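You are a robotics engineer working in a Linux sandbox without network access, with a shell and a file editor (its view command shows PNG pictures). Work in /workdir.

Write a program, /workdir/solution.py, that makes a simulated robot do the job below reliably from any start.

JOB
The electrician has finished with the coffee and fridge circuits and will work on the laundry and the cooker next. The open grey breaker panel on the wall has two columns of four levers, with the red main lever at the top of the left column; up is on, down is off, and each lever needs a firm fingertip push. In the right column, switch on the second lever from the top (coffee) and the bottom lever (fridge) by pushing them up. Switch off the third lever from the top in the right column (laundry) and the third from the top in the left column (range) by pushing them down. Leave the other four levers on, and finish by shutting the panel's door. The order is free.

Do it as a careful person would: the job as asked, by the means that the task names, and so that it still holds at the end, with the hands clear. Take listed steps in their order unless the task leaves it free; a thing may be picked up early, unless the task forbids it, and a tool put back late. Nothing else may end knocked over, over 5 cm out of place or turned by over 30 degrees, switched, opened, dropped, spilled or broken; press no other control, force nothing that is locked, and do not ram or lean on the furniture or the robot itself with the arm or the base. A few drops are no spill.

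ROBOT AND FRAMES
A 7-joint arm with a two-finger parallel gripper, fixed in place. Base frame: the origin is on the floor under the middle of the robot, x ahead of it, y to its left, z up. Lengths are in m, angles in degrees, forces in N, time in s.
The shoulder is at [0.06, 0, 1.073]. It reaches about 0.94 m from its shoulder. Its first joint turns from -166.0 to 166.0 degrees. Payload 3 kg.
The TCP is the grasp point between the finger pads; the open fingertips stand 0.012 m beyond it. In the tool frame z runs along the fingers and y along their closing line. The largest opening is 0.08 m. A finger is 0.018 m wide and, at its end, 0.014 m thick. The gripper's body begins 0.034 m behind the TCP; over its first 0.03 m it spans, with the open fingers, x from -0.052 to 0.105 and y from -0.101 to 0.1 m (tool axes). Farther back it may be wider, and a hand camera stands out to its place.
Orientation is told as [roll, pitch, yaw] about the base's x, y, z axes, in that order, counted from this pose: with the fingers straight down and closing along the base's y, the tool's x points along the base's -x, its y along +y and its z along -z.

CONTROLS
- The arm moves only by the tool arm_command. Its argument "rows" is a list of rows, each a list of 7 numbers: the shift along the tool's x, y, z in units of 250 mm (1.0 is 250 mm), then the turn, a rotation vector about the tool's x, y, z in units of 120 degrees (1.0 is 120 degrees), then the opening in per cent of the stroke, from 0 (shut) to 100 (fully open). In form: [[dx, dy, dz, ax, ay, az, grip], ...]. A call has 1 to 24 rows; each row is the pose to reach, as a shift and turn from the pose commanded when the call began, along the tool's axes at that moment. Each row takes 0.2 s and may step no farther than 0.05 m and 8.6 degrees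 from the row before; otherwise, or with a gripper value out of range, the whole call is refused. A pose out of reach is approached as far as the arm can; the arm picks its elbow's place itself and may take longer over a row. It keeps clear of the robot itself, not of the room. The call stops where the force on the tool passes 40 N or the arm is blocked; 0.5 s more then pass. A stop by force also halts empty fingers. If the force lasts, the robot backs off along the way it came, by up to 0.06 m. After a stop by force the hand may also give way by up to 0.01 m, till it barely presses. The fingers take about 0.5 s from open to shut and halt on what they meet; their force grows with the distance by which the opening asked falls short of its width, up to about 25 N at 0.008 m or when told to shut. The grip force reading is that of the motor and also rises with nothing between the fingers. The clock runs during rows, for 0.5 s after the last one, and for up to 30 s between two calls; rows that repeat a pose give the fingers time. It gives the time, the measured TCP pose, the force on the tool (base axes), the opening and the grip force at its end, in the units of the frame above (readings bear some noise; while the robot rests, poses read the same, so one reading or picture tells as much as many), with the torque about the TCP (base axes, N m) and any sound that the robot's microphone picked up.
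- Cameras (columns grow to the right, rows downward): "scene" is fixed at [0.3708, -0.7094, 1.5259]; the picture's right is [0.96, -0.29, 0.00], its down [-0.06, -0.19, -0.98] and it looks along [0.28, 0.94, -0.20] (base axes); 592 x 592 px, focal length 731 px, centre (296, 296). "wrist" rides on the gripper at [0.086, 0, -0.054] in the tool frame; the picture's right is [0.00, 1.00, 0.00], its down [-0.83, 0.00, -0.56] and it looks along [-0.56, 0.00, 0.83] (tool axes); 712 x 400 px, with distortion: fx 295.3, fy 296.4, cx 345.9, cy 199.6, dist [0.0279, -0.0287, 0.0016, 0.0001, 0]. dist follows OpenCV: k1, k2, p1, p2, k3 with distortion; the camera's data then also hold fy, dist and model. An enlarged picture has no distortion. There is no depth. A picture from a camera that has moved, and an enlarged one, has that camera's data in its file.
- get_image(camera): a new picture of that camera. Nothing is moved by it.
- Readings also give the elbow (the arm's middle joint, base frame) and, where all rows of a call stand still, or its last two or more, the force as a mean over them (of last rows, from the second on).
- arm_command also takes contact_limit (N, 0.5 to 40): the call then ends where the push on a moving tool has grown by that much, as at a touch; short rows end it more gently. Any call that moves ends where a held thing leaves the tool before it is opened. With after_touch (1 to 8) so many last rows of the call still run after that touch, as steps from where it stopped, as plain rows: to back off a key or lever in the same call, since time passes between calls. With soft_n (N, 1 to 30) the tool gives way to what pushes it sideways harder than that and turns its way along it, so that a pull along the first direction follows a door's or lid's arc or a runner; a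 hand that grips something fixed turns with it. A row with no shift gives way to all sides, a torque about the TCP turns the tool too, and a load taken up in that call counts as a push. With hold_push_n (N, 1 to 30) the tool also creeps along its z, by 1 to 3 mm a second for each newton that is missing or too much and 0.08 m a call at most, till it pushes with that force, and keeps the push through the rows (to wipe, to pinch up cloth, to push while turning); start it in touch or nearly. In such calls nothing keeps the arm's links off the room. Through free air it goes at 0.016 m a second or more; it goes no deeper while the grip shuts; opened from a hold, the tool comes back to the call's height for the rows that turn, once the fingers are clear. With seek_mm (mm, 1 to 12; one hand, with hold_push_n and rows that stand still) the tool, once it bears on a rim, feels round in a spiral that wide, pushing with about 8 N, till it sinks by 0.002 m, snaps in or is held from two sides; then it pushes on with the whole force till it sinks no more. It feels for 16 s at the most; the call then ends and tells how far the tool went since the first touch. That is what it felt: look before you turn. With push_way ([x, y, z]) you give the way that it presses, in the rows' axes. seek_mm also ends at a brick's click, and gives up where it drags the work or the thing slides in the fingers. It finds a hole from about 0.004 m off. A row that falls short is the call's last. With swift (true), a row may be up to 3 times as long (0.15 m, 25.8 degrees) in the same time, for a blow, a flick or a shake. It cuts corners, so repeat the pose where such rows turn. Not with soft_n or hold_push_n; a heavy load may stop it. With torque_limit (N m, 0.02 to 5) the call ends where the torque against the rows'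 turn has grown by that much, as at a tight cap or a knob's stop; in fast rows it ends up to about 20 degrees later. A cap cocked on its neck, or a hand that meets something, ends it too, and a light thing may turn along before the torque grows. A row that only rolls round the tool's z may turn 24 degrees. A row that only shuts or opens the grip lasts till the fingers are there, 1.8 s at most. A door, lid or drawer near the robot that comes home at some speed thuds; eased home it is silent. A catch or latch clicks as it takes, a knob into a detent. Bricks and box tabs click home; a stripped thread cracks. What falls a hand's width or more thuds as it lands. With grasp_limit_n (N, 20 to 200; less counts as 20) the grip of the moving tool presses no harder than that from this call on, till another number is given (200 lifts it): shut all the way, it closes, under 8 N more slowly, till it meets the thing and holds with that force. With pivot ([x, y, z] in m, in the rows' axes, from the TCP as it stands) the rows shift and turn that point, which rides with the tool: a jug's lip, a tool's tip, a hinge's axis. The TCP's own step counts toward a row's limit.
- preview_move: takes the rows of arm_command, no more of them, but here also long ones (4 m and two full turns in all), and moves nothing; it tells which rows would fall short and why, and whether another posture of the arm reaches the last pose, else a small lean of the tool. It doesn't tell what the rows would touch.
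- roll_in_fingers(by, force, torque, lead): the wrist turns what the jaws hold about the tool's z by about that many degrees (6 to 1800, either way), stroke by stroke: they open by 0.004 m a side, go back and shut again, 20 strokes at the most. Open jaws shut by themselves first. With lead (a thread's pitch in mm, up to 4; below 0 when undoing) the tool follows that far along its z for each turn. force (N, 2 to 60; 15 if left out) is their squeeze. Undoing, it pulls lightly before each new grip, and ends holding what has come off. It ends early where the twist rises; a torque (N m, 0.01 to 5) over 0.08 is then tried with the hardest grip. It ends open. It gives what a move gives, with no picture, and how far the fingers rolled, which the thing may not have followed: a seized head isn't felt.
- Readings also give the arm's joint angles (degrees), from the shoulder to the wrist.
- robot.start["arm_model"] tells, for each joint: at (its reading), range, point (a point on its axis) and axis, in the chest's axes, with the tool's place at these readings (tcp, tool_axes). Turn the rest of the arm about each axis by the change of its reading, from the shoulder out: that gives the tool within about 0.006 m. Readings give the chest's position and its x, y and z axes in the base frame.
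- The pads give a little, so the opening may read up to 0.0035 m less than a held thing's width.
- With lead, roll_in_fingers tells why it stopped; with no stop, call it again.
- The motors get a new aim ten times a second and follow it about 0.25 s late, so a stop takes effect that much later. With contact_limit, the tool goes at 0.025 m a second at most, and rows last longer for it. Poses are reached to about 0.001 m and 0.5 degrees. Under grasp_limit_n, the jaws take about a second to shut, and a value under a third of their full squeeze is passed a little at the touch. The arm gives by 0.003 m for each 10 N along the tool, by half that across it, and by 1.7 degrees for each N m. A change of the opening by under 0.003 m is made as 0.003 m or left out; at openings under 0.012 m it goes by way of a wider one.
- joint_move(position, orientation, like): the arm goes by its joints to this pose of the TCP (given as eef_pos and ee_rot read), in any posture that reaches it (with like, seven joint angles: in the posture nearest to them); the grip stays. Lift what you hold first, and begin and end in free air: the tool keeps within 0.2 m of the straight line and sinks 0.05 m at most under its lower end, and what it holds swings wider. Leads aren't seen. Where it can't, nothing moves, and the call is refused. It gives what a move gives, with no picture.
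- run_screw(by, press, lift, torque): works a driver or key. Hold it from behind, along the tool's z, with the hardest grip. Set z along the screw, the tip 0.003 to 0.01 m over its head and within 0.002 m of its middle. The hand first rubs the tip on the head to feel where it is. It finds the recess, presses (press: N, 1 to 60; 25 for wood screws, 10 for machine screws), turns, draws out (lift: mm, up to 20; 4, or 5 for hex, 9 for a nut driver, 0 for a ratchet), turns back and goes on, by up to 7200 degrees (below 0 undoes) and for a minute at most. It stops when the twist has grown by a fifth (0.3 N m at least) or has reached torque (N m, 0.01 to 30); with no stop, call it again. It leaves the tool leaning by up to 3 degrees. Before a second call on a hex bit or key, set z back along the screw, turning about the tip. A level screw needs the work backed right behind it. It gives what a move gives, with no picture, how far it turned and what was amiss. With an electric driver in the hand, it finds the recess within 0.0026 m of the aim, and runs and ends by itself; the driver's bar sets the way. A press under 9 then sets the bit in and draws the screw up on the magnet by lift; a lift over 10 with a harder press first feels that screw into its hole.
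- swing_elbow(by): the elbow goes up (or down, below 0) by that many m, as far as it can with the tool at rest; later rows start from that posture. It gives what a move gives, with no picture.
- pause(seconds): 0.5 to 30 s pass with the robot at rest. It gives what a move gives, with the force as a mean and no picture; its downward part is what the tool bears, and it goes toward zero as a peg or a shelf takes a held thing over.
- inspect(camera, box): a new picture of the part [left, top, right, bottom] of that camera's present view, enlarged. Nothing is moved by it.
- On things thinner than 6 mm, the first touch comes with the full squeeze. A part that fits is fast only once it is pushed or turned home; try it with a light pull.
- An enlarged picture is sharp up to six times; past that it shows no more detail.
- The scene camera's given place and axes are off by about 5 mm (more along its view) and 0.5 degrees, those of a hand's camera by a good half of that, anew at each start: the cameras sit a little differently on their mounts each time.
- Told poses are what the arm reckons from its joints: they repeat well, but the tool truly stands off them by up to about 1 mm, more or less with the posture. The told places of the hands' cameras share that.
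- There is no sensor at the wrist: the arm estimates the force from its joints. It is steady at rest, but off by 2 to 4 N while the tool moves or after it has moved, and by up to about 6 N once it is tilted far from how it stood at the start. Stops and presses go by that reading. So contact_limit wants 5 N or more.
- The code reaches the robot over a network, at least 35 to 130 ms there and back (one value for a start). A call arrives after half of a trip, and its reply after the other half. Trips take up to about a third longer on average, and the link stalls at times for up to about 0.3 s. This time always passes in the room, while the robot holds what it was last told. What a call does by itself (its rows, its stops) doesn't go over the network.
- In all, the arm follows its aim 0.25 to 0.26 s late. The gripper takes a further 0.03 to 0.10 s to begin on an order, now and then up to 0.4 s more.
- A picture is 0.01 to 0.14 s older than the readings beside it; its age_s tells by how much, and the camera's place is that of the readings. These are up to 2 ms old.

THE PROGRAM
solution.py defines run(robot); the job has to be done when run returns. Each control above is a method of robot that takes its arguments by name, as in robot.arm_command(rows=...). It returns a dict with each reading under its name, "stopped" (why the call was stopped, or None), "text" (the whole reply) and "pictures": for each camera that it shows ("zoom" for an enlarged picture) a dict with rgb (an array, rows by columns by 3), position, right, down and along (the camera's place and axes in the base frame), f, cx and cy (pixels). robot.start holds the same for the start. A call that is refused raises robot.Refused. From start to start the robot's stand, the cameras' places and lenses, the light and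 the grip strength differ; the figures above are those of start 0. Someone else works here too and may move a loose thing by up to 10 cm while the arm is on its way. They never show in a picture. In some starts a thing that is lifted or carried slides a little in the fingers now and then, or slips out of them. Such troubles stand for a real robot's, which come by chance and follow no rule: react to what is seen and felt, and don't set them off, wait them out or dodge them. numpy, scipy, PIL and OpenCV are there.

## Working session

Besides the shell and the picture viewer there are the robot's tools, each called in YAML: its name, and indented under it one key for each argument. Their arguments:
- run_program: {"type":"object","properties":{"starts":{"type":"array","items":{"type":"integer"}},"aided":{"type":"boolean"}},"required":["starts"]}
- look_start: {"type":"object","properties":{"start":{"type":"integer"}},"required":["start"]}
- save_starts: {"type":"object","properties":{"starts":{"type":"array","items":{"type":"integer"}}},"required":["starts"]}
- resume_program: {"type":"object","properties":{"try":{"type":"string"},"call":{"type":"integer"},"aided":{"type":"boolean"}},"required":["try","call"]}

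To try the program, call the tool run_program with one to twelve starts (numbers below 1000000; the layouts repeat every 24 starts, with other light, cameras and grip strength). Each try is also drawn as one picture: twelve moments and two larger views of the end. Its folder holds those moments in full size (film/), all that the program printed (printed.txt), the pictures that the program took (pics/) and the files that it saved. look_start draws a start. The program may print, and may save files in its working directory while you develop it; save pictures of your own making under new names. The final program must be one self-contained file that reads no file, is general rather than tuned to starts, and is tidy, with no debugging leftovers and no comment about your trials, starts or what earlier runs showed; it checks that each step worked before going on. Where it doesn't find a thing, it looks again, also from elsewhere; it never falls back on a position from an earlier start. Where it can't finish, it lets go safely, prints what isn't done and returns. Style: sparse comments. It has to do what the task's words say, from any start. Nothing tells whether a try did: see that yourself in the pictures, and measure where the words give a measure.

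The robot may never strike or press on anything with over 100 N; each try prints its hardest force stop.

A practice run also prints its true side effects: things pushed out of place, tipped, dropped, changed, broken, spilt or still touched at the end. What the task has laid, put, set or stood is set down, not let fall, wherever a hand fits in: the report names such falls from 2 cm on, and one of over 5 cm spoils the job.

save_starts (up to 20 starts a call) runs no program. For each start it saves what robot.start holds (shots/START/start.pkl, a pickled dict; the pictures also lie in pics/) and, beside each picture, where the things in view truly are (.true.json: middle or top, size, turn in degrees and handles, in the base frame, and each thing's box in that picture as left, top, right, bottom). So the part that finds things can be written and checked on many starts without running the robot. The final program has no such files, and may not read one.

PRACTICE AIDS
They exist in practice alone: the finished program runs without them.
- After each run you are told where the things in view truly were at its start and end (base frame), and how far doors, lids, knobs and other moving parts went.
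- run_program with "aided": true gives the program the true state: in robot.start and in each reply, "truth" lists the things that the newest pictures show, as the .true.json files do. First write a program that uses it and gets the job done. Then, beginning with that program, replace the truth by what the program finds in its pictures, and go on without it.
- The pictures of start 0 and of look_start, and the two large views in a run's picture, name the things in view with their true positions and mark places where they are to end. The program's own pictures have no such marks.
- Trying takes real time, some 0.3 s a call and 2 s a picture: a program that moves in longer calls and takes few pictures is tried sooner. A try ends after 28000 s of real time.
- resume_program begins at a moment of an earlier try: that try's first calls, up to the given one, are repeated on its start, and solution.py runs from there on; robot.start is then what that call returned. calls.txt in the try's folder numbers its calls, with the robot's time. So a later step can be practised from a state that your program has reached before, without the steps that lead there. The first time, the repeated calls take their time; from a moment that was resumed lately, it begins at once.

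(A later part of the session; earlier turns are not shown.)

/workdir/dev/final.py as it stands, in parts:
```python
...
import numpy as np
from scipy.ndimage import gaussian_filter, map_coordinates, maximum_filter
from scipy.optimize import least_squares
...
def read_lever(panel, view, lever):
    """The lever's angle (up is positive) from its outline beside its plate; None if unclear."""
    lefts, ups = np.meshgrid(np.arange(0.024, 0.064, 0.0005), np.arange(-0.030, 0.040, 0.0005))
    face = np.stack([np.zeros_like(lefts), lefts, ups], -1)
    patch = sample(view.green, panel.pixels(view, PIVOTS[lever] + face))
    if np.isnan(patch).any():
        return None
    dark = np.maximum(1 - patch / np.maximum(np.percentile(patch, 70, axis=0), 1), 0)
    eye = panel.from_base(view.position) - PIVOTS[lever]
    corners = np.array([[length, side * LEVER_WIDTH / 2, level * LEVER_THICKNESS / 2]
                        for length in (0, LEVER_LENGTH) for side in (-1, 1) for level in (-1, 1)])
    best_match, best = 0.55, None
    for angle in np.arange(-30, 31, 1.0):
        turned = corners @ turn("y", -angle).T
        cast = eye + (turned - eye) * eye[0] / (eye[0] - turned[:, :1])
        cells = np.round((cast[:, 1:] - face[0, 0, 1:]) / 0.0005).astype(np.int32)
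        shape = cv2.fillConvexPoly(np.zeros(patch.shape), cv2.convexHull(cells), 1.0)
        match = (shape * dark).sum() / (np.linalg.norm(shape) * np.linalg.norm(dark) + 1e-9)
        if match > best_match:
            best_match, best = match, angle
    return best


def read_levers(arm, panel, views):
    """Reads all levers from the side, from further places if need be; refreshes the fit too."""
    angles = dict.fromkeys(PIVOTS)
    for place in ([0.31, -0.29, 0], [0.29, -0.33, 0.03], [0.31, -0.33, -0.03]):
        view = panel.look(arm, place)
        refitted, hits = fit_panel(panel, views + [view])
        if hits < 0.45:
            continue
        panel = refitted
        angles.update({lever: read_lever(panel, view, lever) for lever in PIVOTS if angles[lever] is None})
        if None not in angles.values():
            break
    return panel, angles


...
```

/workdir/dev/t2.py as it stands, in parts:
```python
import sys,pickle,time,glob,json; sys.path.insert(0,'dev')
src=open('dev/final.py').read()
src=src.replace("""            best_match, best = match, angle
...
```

View /workdir/m.png

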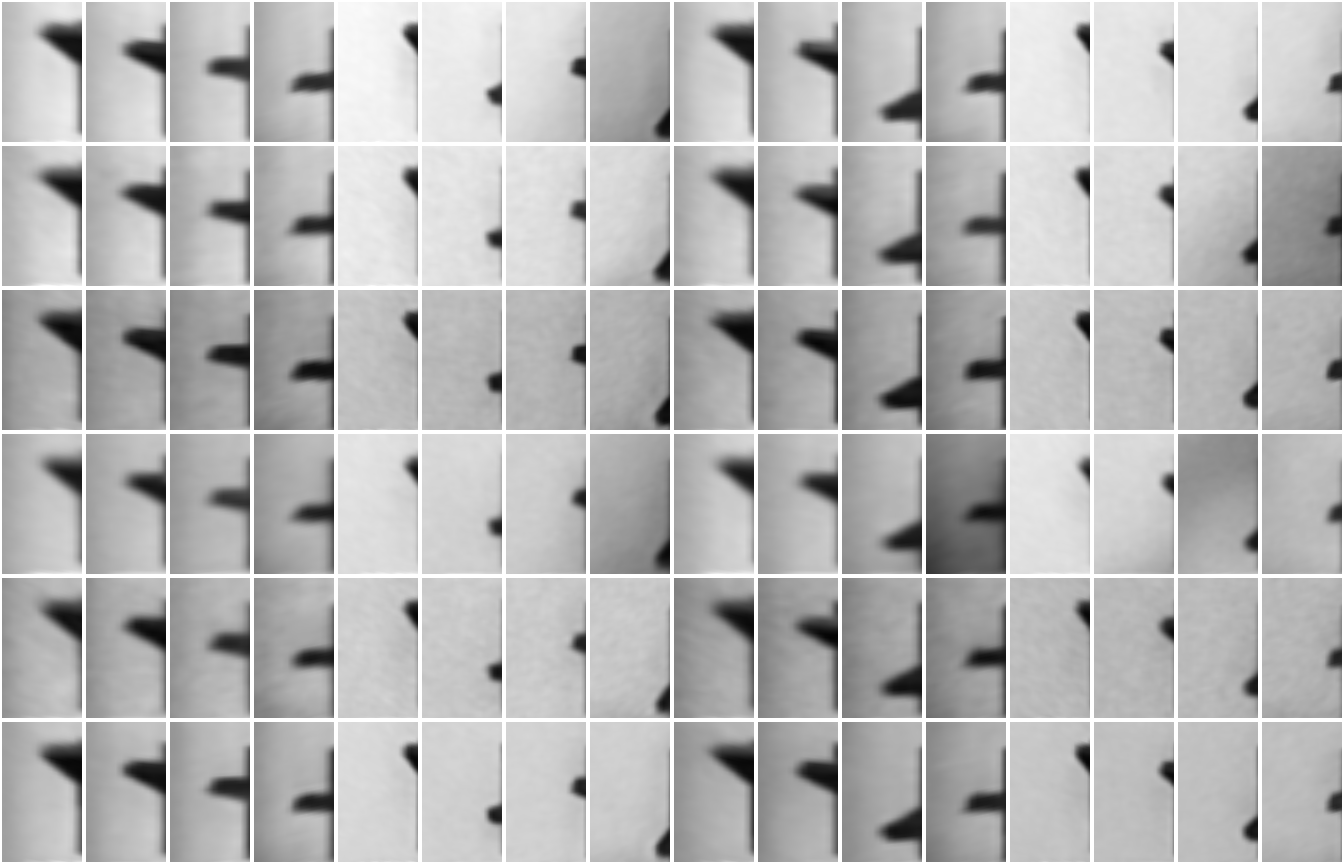

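```bash
cd /workdir; python3 - <<'EOF'
s=open('dev/final.py').read()
s=s.replace("from scipy.ndimage import gaussian_filter, map_coordinates, maximum_filter","from scipy.ndimage import gaussian_filter, grey_closing, map_coordinates, maximum_filter")
s=s.replace("""    dark = np.maximum(1 - patch / np.maximum(np.percentile(patch, 70, axis=0), 1), 0)
""","""    background = grey_closing(patch, size=(61, 1), mode="constant", cval=255)
    dark = np.maximum(0.9 - patch / np.maximum(background, 1), 0)
""")
s=s.replace("for place in ([0.31, -0.29, 0], [0.29, -0.33, 0.03], [0.31, -0.33, -0.03]):","for place in ([0.29, -0.34, 0], [0.31, -0.30, 0.03], [0.27, -0.32, -0.02]):")
open('dev/final.py','w').write(s)
EOF
python3 dev/t2.py | grep -v "^ "
cat > dev/debug_tail.py <<'EOF'


import pickle as _pk
_log = []
def _wrap(name, show):
    inner = globals()[name]
    def outer(*a, **k):
        r = inner(*a, **k)
        show(a, r)
        return r
    globals()[name] = outer
_wrap("fit_panel", lambda a, r: print("fit", len(a[1]), np.round(r[0].state[:4], 4), "hits %.2f" % r[1]))
_wrap("read_levers", lambda a, r: print("levers", [None if v is None else int(v) for v in r[1].values()]))
_wrap("read_door", lambda a, r: (print("door", r), _log.append(("door", a[0].state, len(_pics) - 1))))
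_wrap("push_lever", lambda a, r: print("push", a[2], r, "max force %.1f" % _mx.pop("f", 0), a[0].reading["joint angles"]))
_wrap("push_door", lambda a, r: print("push_door", r, "max force %.1f" % _mx.pop("f", 0)))
_pics, _mx = [], {}
class _Spy:
    def __init__(self, robot):
        self._r = robot
        self.f = open("trace.txt", "w")
    def __getattr__(self, name):
        thing = getattr(self._r, name)
        if name in ("start", "Refused"):
            return thing
        def call(**k):
            r = thing(**k)
            if name == "get_image":
                _pics.append(r["pictures"][k["camera"]])
            else:
                _mx["f"] = max(_mx.get("f", 0), np.linalg.norm(r["force"]))
                odd = [l for l in r["text"].split("\n") if l.split(":")[0] not in ("t","eef_pos","ee_rot","force","torque","opening","gripper_force","joint angles","elbow","chest position","chest axes","mean force") and not l.startswith("joints allow")]
                print(name, r["t"], r["eef_pos"], r["force"], r["joint angles"], r["elbow"], odd, file=self.f, flush=True)
                if odd: print("  ", name, r["t"], r["eef_pos"], [o[:90] for o in odd])
            return r
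        return call
_run = run
def run(robot):
    _run(_Spy(robot))
    _pk.dump((_pics, _log), open("data.pkl", "wb"))
EOF
cat dev/final.py dev/debug_tail.py > solution.py
```

```text
0 [0.82 0.84 0.85 0.86 0.75 0.79 0.78 0.86 0.8  0.8  0.81 0.84 0.73 0.73 0.74 0.76]
1 [0.81 0.84 0.84 0.88 0.74 0.76 0.79 0.86 0.81 0.81 0.83 0.87 0.75 0.76 0.8  0.86]
2 [0.83 0.84 0.83 0.86 0.75 0.77 0.78 0.84 0.81 0.81 0.84 0.86 0.75 0.77 0.76 0.82]
3 [0.77 0.8  0.83 0.84 0.69 0.73 0.73 0.84 0.75 0.78 0.8  0.77 0.62 0.65 0.68 0.78]
4 [0.8  0.83 0.83 0.85 0.71 0.74 0.75 0.83 0.8  0.8  0.81 0.85 0.71 0.74 0.74 0.79]
8 [0.81 0.85 0.82 0.84 0.75 0.76 0.78 0.84 0.81 0.82 0.82 0.85 0.74 0.74 0.75 0.81]
```

run_program:
  starts: [3,4,5]

```text
start 3: the program ran to its end; ended at 170 s after 108 calls; force stops 0; side effects: none; picture: runs/005_start3/film.png
truly, at the start (base frame, m): coffee breaker middle [0.765, -0.075, 1.378], turned to -25.0 degrees (shut -25.0, open 25.0); fridge breaker middle [0.765, -0.075, 1.178], turned to -25.0 degrees (shut -25.0, open 25.0); laundry breaker middle [0.765, -0.075, 1.292], turned to 25.0 degrees (shut -25.0, open 25.0); range breaker middle [0.766, 0.075, 1.292], turned to 25.0 degrees (shut -25.0, open 25.0); breaker panel door middle [0.594, 0.241, 1.35], turned to 120.0 degrees (shut 0.0, open 120.0); lights breaker middle [0.765, -0.075, 1.492], turned to 25.0 degrees (shut -25.0, open 25.0)
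truly, at the end (base frame, m): breaker panel door middle [0.74, -0.002, 1.35], turned to -0.0 degrees (shut 0.0, open 120.0)
truly, parts that move: coffee breaker turns from -25 (shut) to 25 (open) degrees: -25 at the start, -25 to 25 on the way, 25 at the end; fridge breaker turns from -25 (shut) to 25 (open) degrees: -25 at the start, -25 to 25 on the way, 25 at the end; laundry breaker turns from -25 (shut) to 25 (open) degrees: 25 at the start, -25 to 25 on the way, -25 at the end; range breaker turns from -25 (shut) to 25 (open) degrees: 25 at the start, -25 to 25 on the way, -25 at the end; breaker panel door turns from 0 (shut) to 120 (open) degrees: 120 at the start, -0 to 120 on the way, -0 at the end; lights breaker turns from -25 (shut) to 25 (open) degrees: 25 at the start, 25 to 25 on the way, 25 at the end; counter breaker turns from -25 (shut) to 25 (open) degrees: 25 at the start, 25 to 25 on the way, 25 at the end; main breaker turns from -25 (shut) to 25 (open) degrees: 25 at the start, 25 to 25 on the way, 25 at the end
   swing_elbow 3.9 [0.4012, 0.0016, 1.4246] ['out of reach, approached as far as the arm can: row 1']
fit 1 [ 0.7828 -0.0034  1.331   0.0987] hits 0.80
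fit 3 [ 7.7910e-01 -1.3000e-03  1.3333e+00  3.7770e-01] hits 0.71
push ('right', 2) True max force 23.8 [17.7, -12.6, -23.1, 112.8, -15.4, 18.2, 11.6]
push ('right', 4) True max force 25.1 [-60.3, -0.4, 42.7, 119.9, -88.7, -8.9, 83.9]
push ('right', 3) True max force 29.1 [23.1, -7.4, -38.2, 114.4, -90.9, -5.5, 84.2]
push ('left', 3) True max force 24.1 [67.6, -15.0, -65.9, 123.4, -49.8, -10.0, 32.3]
fit 4 [ 0.7793 -0.0015  1.3335  0.2315] hits 0.67
levers [27, 28, -18, 28, 30, 28, -19, 28]
door 119.75
   swing_elbow 136.9 [0.4415, -0.3, 1.3873] ['out of reach, approached as far as the arm can: row 1']
   arm_command 165.2 [0.7223, -0.1348, 1.4643] ['heard: click', 'stopped in row 17: the force on the tool changed by as much as was asked; the commanded po']
push_door True max force 7.3
door 0.75
Done: coffee and fridge are on, laundry and range are off, the door is shut.

start 4: the program ran to its end; ended at 164 s after 107 calls; force stops 1, the hardest at 40 N; side effects: none; picture: runs/005_start4/film.png
truly, at the start (base frame, m): coffee breaker middle [0.765, 0.025, 1.378], turned to -25.0 degrees (shut -25.0, open 25.0); fridge breaker middle [0.765, 0.025, 1.178], turned to -25.0 degrees (shut -25.0, open 25.0); laundry breaker middle [0.765, 0.025, 1.292], turned to 25.0 degrees (shut -25.0, open 25.0); range breaker middle [0.765, 0.175, 1.292], turned to 25.0 degrees (shut -25.0, open 25.0); breaker panel door middle [0.594, 0.342, 1.35], turned to 120.0 degrees (shut 0.0, open 120.0)
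truly, at the end (base frame, m): breaker panel door middle [0.74, 0.098, 1.35], turned to -0.0 degrees (shut 0.0, open 120.0)
truly, parts that move: coffee breaker turns from -25 (shut) to 25 (open) degrees: -25 at the start, -25 to 25 on the way, 25 at the end; fridge breaker turns from -25 (shut) to 25 (open) degrees: -25 at the start, -25 to 25 on the way, 25 at the end; laundry breaker turns from -25 (shut) to 25 (open) degrees: 25 at the start, -25 to 25 on the way, -25 at the end; range breaker turns from -25 (shut) to 25 (open) degrees: 25 at the start, -25 to 25 on the way, -25 at the end; breaker panel door turns from 0 (shut) to 120 (open) degrees: 120 at the start, -0 to 120 on the way, -0 at the end; lights breaker turns from -25 (shut) to 25 (open) degrees: 25 at the start, 25 to 25 on the way, 25 at the end; counter breaker turns from -25 (shut) to 25 (open) degrees: 25 at the start, 25 to 25 on the way, 25 at the end; main breaker turns from -25 (shut) to 25 (open) degrees: 25 at the start, 25 to 25 on the way, 25 at the end
   swing_elbow 4.7 [0.402, 0.0009, 1.4251] ['out of reach, approached as far as the arm can: row 1']
fit 1 [0.7814 0.0976 1.3346 0.4975] hits 0.92
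fit 3 [0.78   0.0993 1.3344 0.1305] hits 0.93
push ('right', 2) True max force 17.1 [12.8, -12.1, -9.8, 111.7, -29.9, 22.0, 31.6]
push ('right', 4) True max force 20.5 [-6.4, -3.3, 1.7, 122.2, -88.4, 2.8, 89.9]
push ('right', 3) True max force 23.6 [-4.6, -8.9, 0.0, 117.0, -87.2, 3.0, 88.3]
push ('left', 3) True max force 20.2 [5.0, -3.1, 20.2, 114.3, 73.3, -9.7, -68.9]
fit 4 [0.7801 0.0991 1.3345 0.0455] hits 0.84
levers [23, 27, -21, 26, 30, 27, -24, 25]
door 120.0
   swing_elbow 132.4 [0.4422, -0.1982, 1.3886] ['out of reach, approached as far as the arm can: row 1']
   arm_command 159.6 [0.7216, -0.0328, 1.4642] ['heard: click', 'stops so far: 1, the hardest at 40 N', 'stopped in row 15: the force on the tool passed its limit at 40 N (the readings are from a']
   arm_command 161.4 [0.5823, -0.0339, 1.4644] ['stops so far: 1, the hardest at 40 N']
push_door True max force 3.6
   arm_command 163.9 [0.4408, -0.1979, 1.3889] ['stops so far: 1, the hardest at 40 N']
door 0.75
Done: coffee and fridge are on, laundry and range are off, the door is shut.

start 5: the program ran to its end; ended at 158 s after 107 calls; force stops 0; side effects: none; picture: runs/005_start5/film.png
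truly, at the start (base frame, m): coffee breaker middle [0.765, -0.025, 1.378], turned to -25.0 degrees (shut -25.0, open 25.0); fridge breaker middle [0.765, -0.025, 1.178], turned to -25.0 degrees (shut -25.0, open 25.0); laundry breaker middle [0.765, -0.025, 1.292], turned to 25.0 degrees (shut -25.0, open 25.0); range breaker middle [0.766, 0.125, 1.292], turned to 25.0 degrees (shut -25.0, open 25.0); breaker panel door middle [0.594, 0.291, 1.35], turned to 120.0 degrees (shut 0.0, open 120.0)
truly, at the end (base frame, m): breaker panel door middle [0.74, 0.048, 1.35], turned to -0.0 degrees (shut 0.0, open 120.0)
truly, parts that move: coffee breaker turns from -25 (shut) to 25 (open) degrees: -25 at the start, -25 to 25 on the way, 25 at the end; fridge breaker turns from -25 (shut) to 25 (open) degrees: -25 at the start, -25 to 25 on the way, 25 at the end; laundry breaker turns from -25 (shut) to 25 (open) degrees: 25 at the start, -25 to 25 on the way, -25 at the end; range breaker turns from -25 (shut) to 25 (open) degrees: 25 at the start, -25 to 25 on the way, -25 at the end; breaker panel door turns from 0 (shut) to 120 (open) degrees: 120 at the start, -0 to 120 on the way, -0 at the end; lights breaker turns from -25 (shut) to 25 (open) degrees: 25 at the start, 25 to 25 on the way, 25 at the end; counter breaker turns from -25 (shut) to 25 (open) degrees: 25 at the start, 25 to 25 on the way, 25 at the end; main breaker turns from -25 (shut) to 25 (open) degrees: 25 at the start, 25 to 25 on the way, 25 at the end
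   swing_elbow 4.1 [0.4013, -0.0002, 1.4239] ['out of reach, approached as far as the arm can: row 1']
fit 1 [0.7796 0.0538 1.3308 0.5104] hits 0.87
fit 3 [0.782  0.0491 1.3348 0.201 ] hits 0.87
push ('right', 2) True max force 28.3 [12.4, -12.0, -14.0, 112.5, -21.7, 19.1, 20.9]
push ('right', 4) True max force 25.9 [-14.3, -1.8, 3.0, 121.0, -89.1, -3.0, 87.4]
push ('right', 3) True max force 22.2 [-9.0, -7.3, -2.3, 115.4, -88.4, -3.4, 87.0]
push ('left', 3) True max force 23.4 [51.8, -8.6, -43.0, 125.7, -19.1, -11.6, 11.2]
fit 4 [0.782  0.0491 1.3348 0.1712] hits 0.81
levers [21, 23, -21, 26, 27, 23, -20, 26]
door 120.0
   swing_elbow 126.6 [0.4435, -0.2499, 1.3876] ['out of reach, approached as far as the arm can: row 1']
   arm_command 153.7 [0.722, -0.0837, 1.4645] ['heard: click', 'stopped in row 15: the force on the tool changed by as much as was asked; the commanded po']
push_door True max force 4.8
door 0.75
Done: coffee and fridge are on, laundry and range are off, the door is shut.
```

```bash
cd /workdir && cat dev/final.py
```

```text
"""Switches four breakers of an open wall panel with the fingertips, then shuts its door."""
import cv2
import numpy as np
from scipy.ndimage import gaussian_filter, grey_closing, map_coordinates, maximum_filter
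from scipy.optimize import least_squares
from scipy.spatial.transform import Rotation

# Panel coordinates are (out of the wall, left, up), from the middle of the eight lever pivots.
COLUMNS = {"left": 0.075, "right": -0.075}
ROWS = {1: 0.15, 2: 0.05, 3: -0.05, 4: -0.15}
PIVOTS = {(side, row): np.array([0.0, left, up])
          for side, left in COLUMNS.items() for row, up in ROWS.items()}
MAIN = ("left", 1)
ON, OFF = 1, -1
JOB = {("right", 2): ON, ("right", 4): ON, ("right", 3): OFF, ("left", 3): OFF}

# The panel's make: rectangles as (middle from the pivot, half width, half height).
PLATE = (np.array([0.0027, 0.0, 0.0]), 0.020, 0.028)
LABEL = (np.array([0.0012, 0.0, -0.042]), 0.050, 0.0095)
LEVER_LENGTH, LEVER_WIDTH, LEVER_THICKNESS = 0.031, 0.022, 0.008
SWITCHED = 15.0
HINGE = np.array([0.043, 0.162, 0.0])
DOOR_WIDTH, DOOR_THICKNESS, DOOR_BOTTOM, DOOR_TOP = 0.323, 0.006, -0.225, 0.255
DOOR_PUSH_RADIUS, DOOR_PUSH_HEIGHT = 0.295, 0.125
DOOR_SHUT = 2.0

# Per direction: the fingers' dip, the fingertip's distance from the panel's face, and
# its place along the push when clear of the lever and when the lever is at its stop.
STROKES = {ON: (29.0, 0.017, -0.040, -0.0055), OFF: (18.0, 0.018, -0.033, -0.0015)}
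# The hand is turned so that its wide body clears the door and the rim.
HAND_YAW = {"left": 15.0, "right": -8.0}
STAND_OFF = 0.08

FINGERTIP = 0.012
FINGERS_DOWN = np.diag([-1.0, 1.0, -1.0])
UP = np.array([0.0, 0.0, 1.0])
OPEN, SHUT = 100.0, 0.0


class Trouble(Exception):
    pass


def unit(vectors):
    return vectors / np.linalg.norm(vectors, axis=-1, keepdims=True)


def turn(axes, *degrees):
    return Rotation.from_euler(axes, np.squeeze(degrees), degrees=True).as_matrix()


def measured_pose(reading):
    return np.array(reading["eef_pos"], float), turn("xyz", *reading["ee_rot"]) @ FINGERS_DOWN


def difference(pose, other):
    """Shift (base axes) and turn (tool axes, degrees) from one pose to another."""
    return other[0] - pose[0], Rotation.from_matrix(pose[1].T @ other[1]).as_rotvec(degrees=True)


class Arm:
    def __init__(self, robot):
        self.robot = robot
        self.reading = robot.start
        self.pose = measured_pose(self.reading)
        self.grip = OPEN
        camera = View(robot.start["pictures"]["wrist"])
        self.camera_place = self.pose[1].T @ (camera.position - self.pose[0])
        self.camera_axes = camera.axes @ self.pose[1]

    def fingertip(self):
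        position, axes = measured_pose(self.reading)
        return position + FINGERTIP * axes[:, 2]

    def force(self):
        return np.array(self.reading["force"], float)

    def _divide(self, poses, step):
        path, last = [], self.pose
        for pose in poses:
            shift, swing = difference(last, pose)
            count = 1 + int(max(np.linalg.norm(shift) / step, np.linalg.norm(swing) / 7.0))
            for part in np.arange(1, count + 1) / count:
                partial = Rotation.from_rotvec(part * swing, degrees=True).as_matrix()
                path.append((last[0] + part * shift, last[1] @ partial))
            last = pose
        return path

    def _row(self, pose):
        shift, swing = difference(self.pose, pose)
        return [*(self.pose[1].T @ shift / 0.25).tolist(), *(swing / 120.0).tolist(), self.grip]

    def follow(self, poses, step=0.04, slack=0.005, **options):
        """Runs through the poses; False if stopped or left more than slack behind."""
        path = self._divide(poses, step)
        for first in range(0, len(path), 24):
            part = path[first:first + 24]
            self.reading = self.robot.arm_command(rows=[self._row(p) for p in part], **options)
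            reached = measured_pose(self.reading)
            shift, swing = difference(part[-1], reached)
            if self.reading["stopped"] or np.linalg.norm(shift) > slack or np.linalg.norm(swing) > 5:
                self.pose = reached
                return False
            self.pose = part[-1]
        return True

    def raise_elbow(self):
        try:
            self.reading = self.robot.swing_elbow(by=0.3)
        except self.robot.Refused:
            pass

    def travel(self, *poses):
        """Moves through free air, with a second try in another posture."""
        for pose in poses:
            if self.follow([pose] * 3):
                continue
            if self.reading["stopped"]:
                raise Trouble(f"the arm was stopped on its way ({self.reading['stopped']})")
            self.raise_elbow()
            if not self.follow([pose] * 3):
                raise Trouble("a pose is out of reach")

    def look(self, place, target, roll=0.0):
        """Takes a wrist picture from a place, with the camera hanging under the hand."""
        along = unit(target - place)
        right = unit(np.cross(UP, along))
        axes = turn("z", roll) @ np.array([right, np.cross(along, right), along])
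        tool = axes.T @ self.camera_axes
        self.grip = OPEN
        self.travel((place - tool @ self.camera_place, tool))
        return View(self.robot.get_image(camera="wrist")["pictures"]["wrist"])

    def back_off(self):
        position, axes = self.pose = measured_pose(self.reading)
        self.follow([(position - 0.06 * axes[:, 2], axes)], contact_limit=10)


class View:
    def __init__(self, picture):
        self.rgb = np.asarray(picture["rgb"], float)
        self.position = np.asarray(picture["position"], float)
        self.axes = np.array([picture["right"], picture["down"], picture["along"]], float)
        self.focal = np.array([picture["f"], picture.get("fy", picture["f"])], float)
        self.centre = np.array([picture["cx"], picture["cy"]], float)
        self.dist = np.asarray(picture.get("dist", np.zeros(5)), float)
        self.green = gaussian_filter(self.rgb[..., 1], 0.6)
        self.shade = np.log(self.green + 20)

    def project(self, points, mount):
        """Pixels of base points; mount is the camera's error as rotation vector and shift."""
        axes = Rotation.from_rotvec(mount[:3]).as_matrix() @ self.axes
        local = (points - self.position) @ axes.T + mount[3:]
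        flat = np.clip(local[..., :2] / np.maximum(local[..., 2:], 1e-3), -1.5, 1.5)
        x, y = flat[..., 0], flat[..., 1]
        k1, k2, p1, p2, k3 = self.dist
        r = x * x + y * y
        gain = 1 + r * (k1 + r * (k2 + r * k3))
        bent = np.stack([x * gain + 2 * p1 * x * y + p2 * (r + 2 * x * x),
                         y * gain + 2 * p2 * x * y + p1 * (r + 2 * y * y)], -1)
        return np.where(np.abs(flat) < 1.5, bent * self.focal + self.centre, -1e3)

    def ray(self, pixel):
        matrix = np.diag([*self.focal, 1.0])
        matrix[:2, 2] = self.centre
        flat = cv2.undistortPoints(np.array([[pixel]], float), matrix, self.dist).ravel()
        return unit(np.append(flat, 1.0) @ self.axes)

    def red_spots(self):
        red, other = self.rgb[..., 0], self.rgb[..., 1:].max(-1)
        mask = (red > 1.9 * other) & (red > other + 25)
        _, _, stats, middles = cv2.connectedComponentsWithStats(mask.astype(np.uint8))
        areas = stats[1:, cv2.CC_STAT_AREA]
        return [middles[1 + i] for i in np.argsort(-areas)[:25] if areas[i] >= 6]


def sample(image, pixels):
    return map_coordinates(image, [pixels[..., 1], pixels[..., 0]], order=1, cval=np.nan)


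def panel_axes(yaw):
    return turn("z", yaw) @ np.diag([-1.0, 1.0, 1.0])


class Panel:
    """The panel's middle and yaw, fitted together with the wrist camera's mounting error."""

    def __init__(self, state):
        self.state = np.array(state, float)
        self.middle, self.yaw, self.mount = self.state[:3], self.state[3], self.state[4:]
        self.axes = panel_axes(self.yaw)

    def to_base(self, points):
        return self.middle + np.asarray(points) @ self.axes.T

    def from_base(self, points):
        return (points - self.middle) @ self.axes

    def pixels(self, view, points):
        return view.project(self.to_base(points), self.mount)

    def normals(self, view, points, tangents):
        along = self.pixels(view, points + 1e-3 * tangents) - self.pixels(view, points) + 1e-9
        return unit(along[..., ::-1] * [-1, 1])

    def fingertip_pose(self, point, yaw, dip):
        axes = turn("ZY", self.yaw + yaw, dip - 90) @ FINGERS_DOWN
        return self.to_base(point) - FINGERTIP * axes[:, 2], axes

    def look(self, arm, place, roll=0.0):
        return arm.look(self.to_base(place), self.middle, roll)


def outline(rectangle, outside_brighter):
    """Points, tangents and ways toward the brighter side on the rectangle round each pivot."""
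    middle, half_width, half_height = rectangle
    halves = np.array([0.0, half_width, half_height])
    left, up = np.eye(3)[1:]
    edges = [(pivot + middle + (side * across + part * along) * halves, along,
              side * across if outside_brighter else -side * across)
             for pivot in PIVOTS.values() for across, along in ((left, up), (up, left))
             for side in (-1, 1) for part in np.linspace(-0.8, 0.8, 5)]
    return np.array(edges).transpose(1, 0, 2)


PLATE_EDGES = outline(PLATE, True)
ALL_EDGES = np.concatenate([PLATE_EDGES, outline(LABEL, False)], axis=1)


def match_edges(panel, view, edges, reach):
    """Seeks each edge within reach pixels: its pixel, its normal and whether it was found."""
    points, tangents, brighter = edges
    expected = panel.pixels(view, points)
    normals = panel.normals(view, points, tangents)
    side = ((panel.pixels(view, points + 1e-3 * brighter) - expected) * normals).sum(1)
    normals = normals * np.sign(side)[:, None]
    offsets = np.linspace(-reach, reach, 61)
    line = expected[:, None] + offsets[:, None] * normals[:, None]
    step = 0.8 * normals[:, None]
    rise = np.nan_to_num(sample(view.shade, line + step) - sample(view.shade, line - step))
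    best = rise.argmax(1)
    found = (rise.max(1) > 0.06) & (best > 0) & (best < len(offsets) - 1)
    return line[np.arange(len(line)), best], normals, found


def fit_panel(panel, views):
    """Fits plates and labels to all views; gives the panel and the worst view's share of hits."""
    spread = np.repeat([0.006, 0.004], 3)
    for edges, reach in ((PLATE_EDGES, 10), (PLATE_EDGES, 6), (PLATE_EDGES, 3),
                         (ALL_EDGES, 2.5), (ALL_EDGES, 2)):
        matches = [match_edges(panel, view, edges, reach) for view in views]
        found = np.array([match[2] for match in matches])

        def misses(state):
            trial = Panel(state)
            return np.array([((trial.pixels(view, edges[0]) - pixels) * normals).sum(1)
                             for view, (pixels, normals, _) in zip(views, matches)])

        weights = found * 0.5
        for _ in range(3):
            fit = least_squares(lambda s: np.append(weights * misses(s), s[4:] / spread), panel.state,
                                method="lm", max_nfev=100)
            panel = Panel(fit.x)
            weights = found * 0.5 / np.hypot(1, 3 * misses(panel.state) / reach)
    return panel, (found & (np.abs(misses(panel.state)) < 1.0)).mean(1).min()


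def guess_panel(view):
    """Tries each red spot as the main lever, at all distances and yaws."""
    offsets = np.array([[0, 0, 0.019], [0, 0, -0.019], [0, 0.038, -0.015], [0, -0.038, -0.015],
                        LABEL[0] + [0, 0.035, 0], LABEL[0] - [0, 0.035, 0]])
    probes = np.array([pivot + offsets for pivot in PIVOTS.values()])
    whites = maximum_filter(view.shade, 3)
    best_score, best = 0.1, None
    for spot in view.red_spots():
        levers = view.position + np.outer(np.geomspace(0.2, 1.1, 90), view.ray(spot))
        for yaw in np.arange(-30, 31, 6.0):
            axes = panel_axes(yaw)
            middles = np.concatenate([levers - axes @ (PIVOTS[MAIN] + [0.018, 0, rise])
                                      for rise in (0.002, 0.008, 0.014)])
            pixels = view.project(middles[:, None, None] + probes @ axes.T, np.zeros(6))
            shade = sample(view.shade, pixels)
            darker = shade[..., 2:4].min(-1) - shade[..., :2].max(-1)
            brighter = sample(whites, pixels[..., 4:, :]).min(-1) - shade[..., 2:4].max(-1)
            scores = np.nan_to_num(np.clip(np.minimum(darker, brighter), -0.3, 0.3)).mean(1)
            if scores.max() > best_score:
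                best_score, best = scores.max(), Panel([*middles[scores.argmax()], yaw, *np.zeros(6)])
    return best


def find_panel(arm):
    """Looks ahead and round about, then measures the panel from the front and the side."""
    for left, height, heading, rise in ((0, 1.38, 0, 2), (-0.1, 1.38, 20, 0), (-0.1, 1.38, -20, 0),
                                        (0, 1.45, 0, -20), (0, 1.45, 0, 12), (-0.15, 1.40, 40, 0)):
        place = np.array([0.31, left, height])
        first = arm.look(place, place + turn("ZY", heading, -rise)[:, 0])
        arm.raise_elbow()
        panel = guess_panel(first)
        if panel is None:
            continue
        panel, hits = fit_panel(panel, [first])
        if hits < 0.45:
            continue
        # The rolled view lets the fit tell the camera's mounting error from the panel's height.
        views = [first, panel.look(arm, [0.38, 0, 0], roll=50), panel.look(arm, [0.31, -0.29, 0])]
        panel, hits = fit_panel(panel, views)
        if hits >= 0.45:
            return panel, views
    raise Trouble("the breaker panel wasn't found")


def read_lever(panel, view, lever):
    """The lever's angle (up is positive) from its outline beside its plate; None if unclear."""
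    lefts, ups = np.meshgrid(np.arange(0.024, 0.064, 0.0005), np.arange(-0.030, 0.040, 0.0005))
    face = np.stack([np.zeros_like(lefts), lefts, ups], -1)
    patch = sample(view.green, panel.pixels(view, PIVOTS[lever] + face))
    if np.isnan(patch).any():
        return None
    background = grey_closing(patch, size=(61, 1), mode="constant", cval=255)
    dark = np.maximum(0.9 - patch / np.maximum(background, 1), 0)
    eye = panel.from_base(view.position) - PIVOTS[lever]
    corners = np.array([[length, side * LEVER_WIDTH / 2, level * LEVER_THICKNESS / 2]
                        for length in (0, LEVER_LENGTH) for side in (-1, 1) for level in (-1, 1)])
    best_match, best = 0.55, None
    for angle in np.arange(-30, 31, 1.0):
        turned = corners @ turn("y", -angle).T
        cast = eye + (turned - eye) * eye[0] / (eye[0] - turned[:, :1])
        cells = np.round((cast[:, 1:] - face[0, 0, 1:]) / 0.0005).astype(np.int32)
        shape = cv2.fillConvexPoly(np.zeros(patch.shape), cv2.convexHull(cells), 1.0)
        match = (shape * dark).sum() / (np.linalg.norm(shape) * np.linalg.norm(dark) + 1e-9)
        if match > best_match:
            best_match, best = match, angle
    return best


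def read_levers(arm, panel, views):
    """Reads all levers from the side, from further places if need be; refreshes the fit too."""
    angles = dict.fromkeys(PIVOTS)
    for place in ([0.29, -0.34, 0], [0.31, -0.30, 0.03], [0.27, -0.32, -0.02]):
        view = panel.look(arm, place)
        refitted, hits = fit_panel(panel, views + [view])
        if hits < 0.45:
            continue
        panel = refitted
        angles.update({lever: read_lever(panel, view, lever) for lever in PIVOTS if angles[lever] is None})
        if None not in angles.values():
            break
    return panel, angles


def push_lever(arm, panel, lever, way, deeper):
    """Pushes a lever in small steps; True if it was felt to reach its stop."""
    dip, depth, travel, stop = STROKES[way]
    depth -= deeper
    outward = panel.axes[:, 0]

    def pose(out, along):
        return panel.fingertip_pose(PIVOTS[lever] + [out, 0, way * along], HAND_YAW[lever[0]], dip)

    def progress():
        return way * (panel.from_base(arm.fingertip()) - PIVOTS[lever])[2]

    arm.grip = SHUT
    arm.travel(pose(STAND_OFF, travel))
    if not arm.follow([pose(depth, travel)], contact_limit=12):
        arm.travel(pose(STAND_OFF, travel))
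        return False

    idle, out, reached, at_stop = arm.force(), depth, progress(), False
    while travel < stop + 0.030 and reached < stop + 0.008:
        travel += 0.0025
        moving = arm.follow([pose(out, travel)] * 3, slack=0.04)
        before, reached = reached, progress()
        strained = not moving or np.linalg.norm(arm.force()) > 35
        at_stop = reached > stop - 0.006 and (strained or reached - before < 0.0006)
        if at_stop or strained:
            break
        # The lever's end swings out from the wall; giving way to it keeps the force low.
        out = np.clip(out + 0.00015 * (arm.force() - idle) @ outward, depth, depth + 0.005)
    arm.follow([pose(out, reached - 0.005)] * 2, step=0.006)
    arm.travel(pose(STAND_OFF, reached - 0.005))
    return at_stop


def lever_name(lever):
    return f"lever {lever[1]} of the {lever[0]} column"


def switch_levers(arm, panel, views):
    pending, felt = list(JOB), {}
    for deeper in (0.0, 0.002, -0.002):
        for lever in pending:
            felt[lever] = push_lever(arm, panel, lever, JOB[lever], deeper)
        panel, angles = read_levers(arm, panel, views)
        pending = [lever for lever, way in JOB.items()
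                   if not (felt[lever] if angles[lever] is None else way * angles[lever] >= SWITCHED)]
        if not pending:
            break
    else:
        raise Trouble("not switched: " + ", ".join(map(lever_name, pending)))
    for lever, angle in angles.items():
        if lever not in JOB and angle is not None and angle < 0:
            print(f"Not as asked: {lever_name(lever)} looks off.")
    return panel


def door_point(angle, radius, height, outside=0.0):
    """A point of the door, opened by angle, that far from its outer face."""
    sin, cos = np.sin(np.radians(angle)), np.cos(np.radians(angle))
    along, outward = np.array([sin, -cos, 0]), np.array([cos, sin, 0])
    return HINGE + np.multiply.outer(radius, along) + np.multiply.outer(height, UP) + outside * outward


def read_door(panel, view, least):
    """The door's angle from its top, bottom and free edges; None if they don't show."""
    parts = np.linspace(0.1, 0.95, 48)
    radii = np.array([parts, parts, np.ones_like(parts)]) * DOOR_WIDTH
    heights = DOOR_BOTTOM + (DOOR_TOP - DOOR_BOTTOM) * np.array([0 * parts, 0 * parts + 1, parts])
    best_score, best = 0.45, None
    for angle in np.arange(least, 150, 0.25):
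        points = door_point(angle, radii, heights, -DOOR_THICKNESS / 2)
        pixels = panel.pixels(view, points)
        step = 1.5 * panel.normals(view, points, unit(points[:, -1:] - points[:, :1]))
        change = np.nan_to_num(sample(view.shade, pixels + step) - sample(view.shade, pixels - step))
        contrast = np.abs(change.reshape(-1, 6).mean(1))
        score = (contrast / (contrast + 0.06)).mean()
        if score > best_score:
            best_score, best = score, angle
    return best


def look_at_door(arm, panel, least):
    for place in ([0.41, -0.36, 0.015], [0.43, -0.25, 0.06], [0.36, -0.42, 0.03]):
        angle = read_door(panel, panel.look(arm, place), least)
        if angle is not None:
            return angle
    raise Trouble("the door's position can't be seen")


def push_door(arm, panel, angle):
    """Goes round the door's edge, swings it to and presses it home; True if it got there."""
    def pose(at, radius, yaw, outside=0.0):
        return panel.fingertip_pose(door_point(at, radius, DOOR_PUSH_HEIGHT, outside), yaw, 25.0)

    def pushing(at, outside=0.0):
        finger = np.interp(at, [0, 90], [0.004, 0.014])
        return pose(at, DOOR_PUSH_RADIUS, np.interp(at, [0, 90], [0, -30]), finger + outside)

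    def from_hinge():
        return panel.from_base(arm.fingertip()) - HINGE

    clear = DOOR_WIDTH + 0.06
    bearing = np.degrees(np.arctan2(from_hinge()[0], -from_hinge()[1]))
    behind = angle + 7
    arm.grip = SHUT
    if bearing < behind:
        for at in np.linspace(bearing, behind, 2 + int((behind - bearing) / 20))[1:]:
            arm.travel(pose(at, clear + 0.06 * np.clip(1 - at / 90, 0, 1), np.clip(90 - at, -30, 0)))
    arm.travel(pushing(angle, 0.03))

    swung = (arm.follow([pushing(at) for at in np.arange(angle, 20, -3.0)], step=0.02)
             and arm.follow([pushing(at) for at in np.arange(min(angle, 20), 4, -1.5)], step=0.01))
    home = False
    if swung:
        for limit in (12, 28):
            arm.follow([pushing(0, -0.012)], step=0.002, contact_limit=limit)
            home = from_hinge()[0] < 0.004 + 0.003
            if home:
                break
        arm.travel(pushing(0, 0.14))
    else:
        arm.back_off()
        out, left, _ = from_hinge()
        arm.travel(pose(np.degrees(np.arctan2(out, -left)), clear + 0.02, 0.0))
    return home


def shut_door(arm, panel):
    angle = look_at_door(arm, panel, least=45)
    for _ in range(3):
        arm.raise_elbow()
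        home = push_door(arm, panel, angle)
        angle = look_at_door(arm, panel, least=0)
        if home and angle <= DOOR_SHUT:
            return
    raise Trouble(f"the door isn't home; it looks open by {angle:.0f} degrees")


def run(robot):
    arm = Arm(robot)
    remaining = "switching the levers and shutting the door"
    try:
        panel, views = find_panel(arm)
        panel = switch_levers(arm, panel, views)
        remaining = "shutting the door"
        shut_door(arm, panel)
        print("Done: coffee and fridge are on, laundry and range are off, the door is shut.")
    except (Trouble, robot.Refused) as trouble:
        print(f"Not done: {remaining}. Reason: {trouble}")
        try:
            arm.back_off()
        except robot.Refused:
            pass
```

```bash
cd /workdir && cat dev/debug_tail.py && ls runs runs/005_start4 && cat runs/005_start4/printed.txt
```

```text
import pickle as _pk
_log = []
def _wrap(name, show):
    inner = globals()[name]
    def outer(*a, **k):
        r = inner(*a, **k)
        show(a, r)
        return r
    globals()[name] = outer
_wrap("fit_panel", lambda a, r: print("fit", len(a[1]), np.round(r[0].state[:4], 4), "hits %.2f" % r[1]))
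_wrap("read_levers", lambda a, r: print("levers", [None if v is None else int(v) for v in r[1].values()]))
_wrap("read_door", lambda a, r: (print("door", r), _log.append(("door", a[0].state, len(_pics) - 1))))
_wrap("push_lever", lambda a, r: print("push", a[2], r, "max force %.1f" % _mx.pop("f", 0), a[0].reading["joint angles"]))
_wrap("push_door", lambda a, r: print("push_door", r, "max force %.1f" % _mx.pop("f", 0)))
_pics, _mx = [], {}
class _Spy:
    def __init__(self, robot):
        self._r = robot
        self.f = open("trace.txt", "w")
    def __getattr__(self, name):
        thing = getattr(self._r, name)
        if name in ("start", "Refused"):
            return thing
        def call(**k):
            r = thing(**k)
            if name == "get_image":
                _pics.append(r["pictures"][k["camera"]])
            else:
                _mx["f"] = max(_mx.get("f", 0), np.linalg.norm(r["force"]))
                odd = [l for l in r["text"].split("\n") if l.split(":")[0] not in ("t","eef_pos","ee_rot","force","torque","opening","gripper_force","joint angles","elbow","chest position","chest axes","mean force") and not l.startswith("joints allow")]
                print(name, r["t"], r["eef_pos"], r["force"], r["joint angles"], r["elbow"], odd, file=self.f, flush=True)
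                if odd: print("  ", name, r["t"], r["eef_pos"], [o[:90] for o in odd])
            return r
        return call
_run = run
def run(robot):
    _run(_Spy(robot))
    _pk.dump((_pics, _log), open("data.pkl", "wb"))
runs:
002_start0
003_start1
004_start0
004_start1
004_start2
004_start3
004_start4
004_start8
005_start3
005_start4
005_start5

runs/005_start4:
calls.txt
data.pkl
film
film.png
pics
printed.txt
solution.py
trace.txt
   swing_elbow 4.7 [0.402, 0.0009, 1.4251] ['out of reach, approached as far as the arm can: row 1']
fit 1 [0.7814 0.0976 1.3346 0.4975] hits 0.92
fit 3 [0.78   0.0993 1.3344 0.1305] hits 0.93
push ('right', 2) True max force 17.1 [12.8, -12.1, -9.8, 111.7, -29.9, 22.0, 31.6]
push ('right', 4) True max force 20.5 [-6.4, -3.3, 1.7, 122.2, -88.4, 2.8, 89.9]
push ('right', 3) True max force 23.6 [-4.6, -8.9, 0.0, 117.0, -87.2, 3.0, 88.3]
push ('left', 3) True max force 20.2 [5.0, -3.1, 20.2, 114.3, 73.3, -9.7, -68.9]
fit 4 [0.7801 0.0991 1.3345 0.0455] hits 0.84
levers [23, 27, -21, 26, 30, 27, -24, 25]
door 120.0
   swing_elbow 132.4 [0.4422, -0.1982, 1.3886] ['out of reach, approached as far as the arm can: row 1']
   arm_command 159.6 [0.7216, -0.0328, 1.4642] ['heard: click', 'stops so far: 1, the hardest at 40 N', 'stopped in row 15: the force on the tool passed its limit at 40 N (the readings are from a']
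   arm_command 161.4 [0.5823, -0.0339, 1.4644] ['stops so far: 1, the hardest at 40 N']
push_door True max force 3.6
   arm_command 163.9 [0.4408, -0.1979, 1.3889] ['stops so far: 1, the hardest at 40 N']
door 0.75
Done: coffee and fridge are on, laundry and range are off, the door is shut.
```

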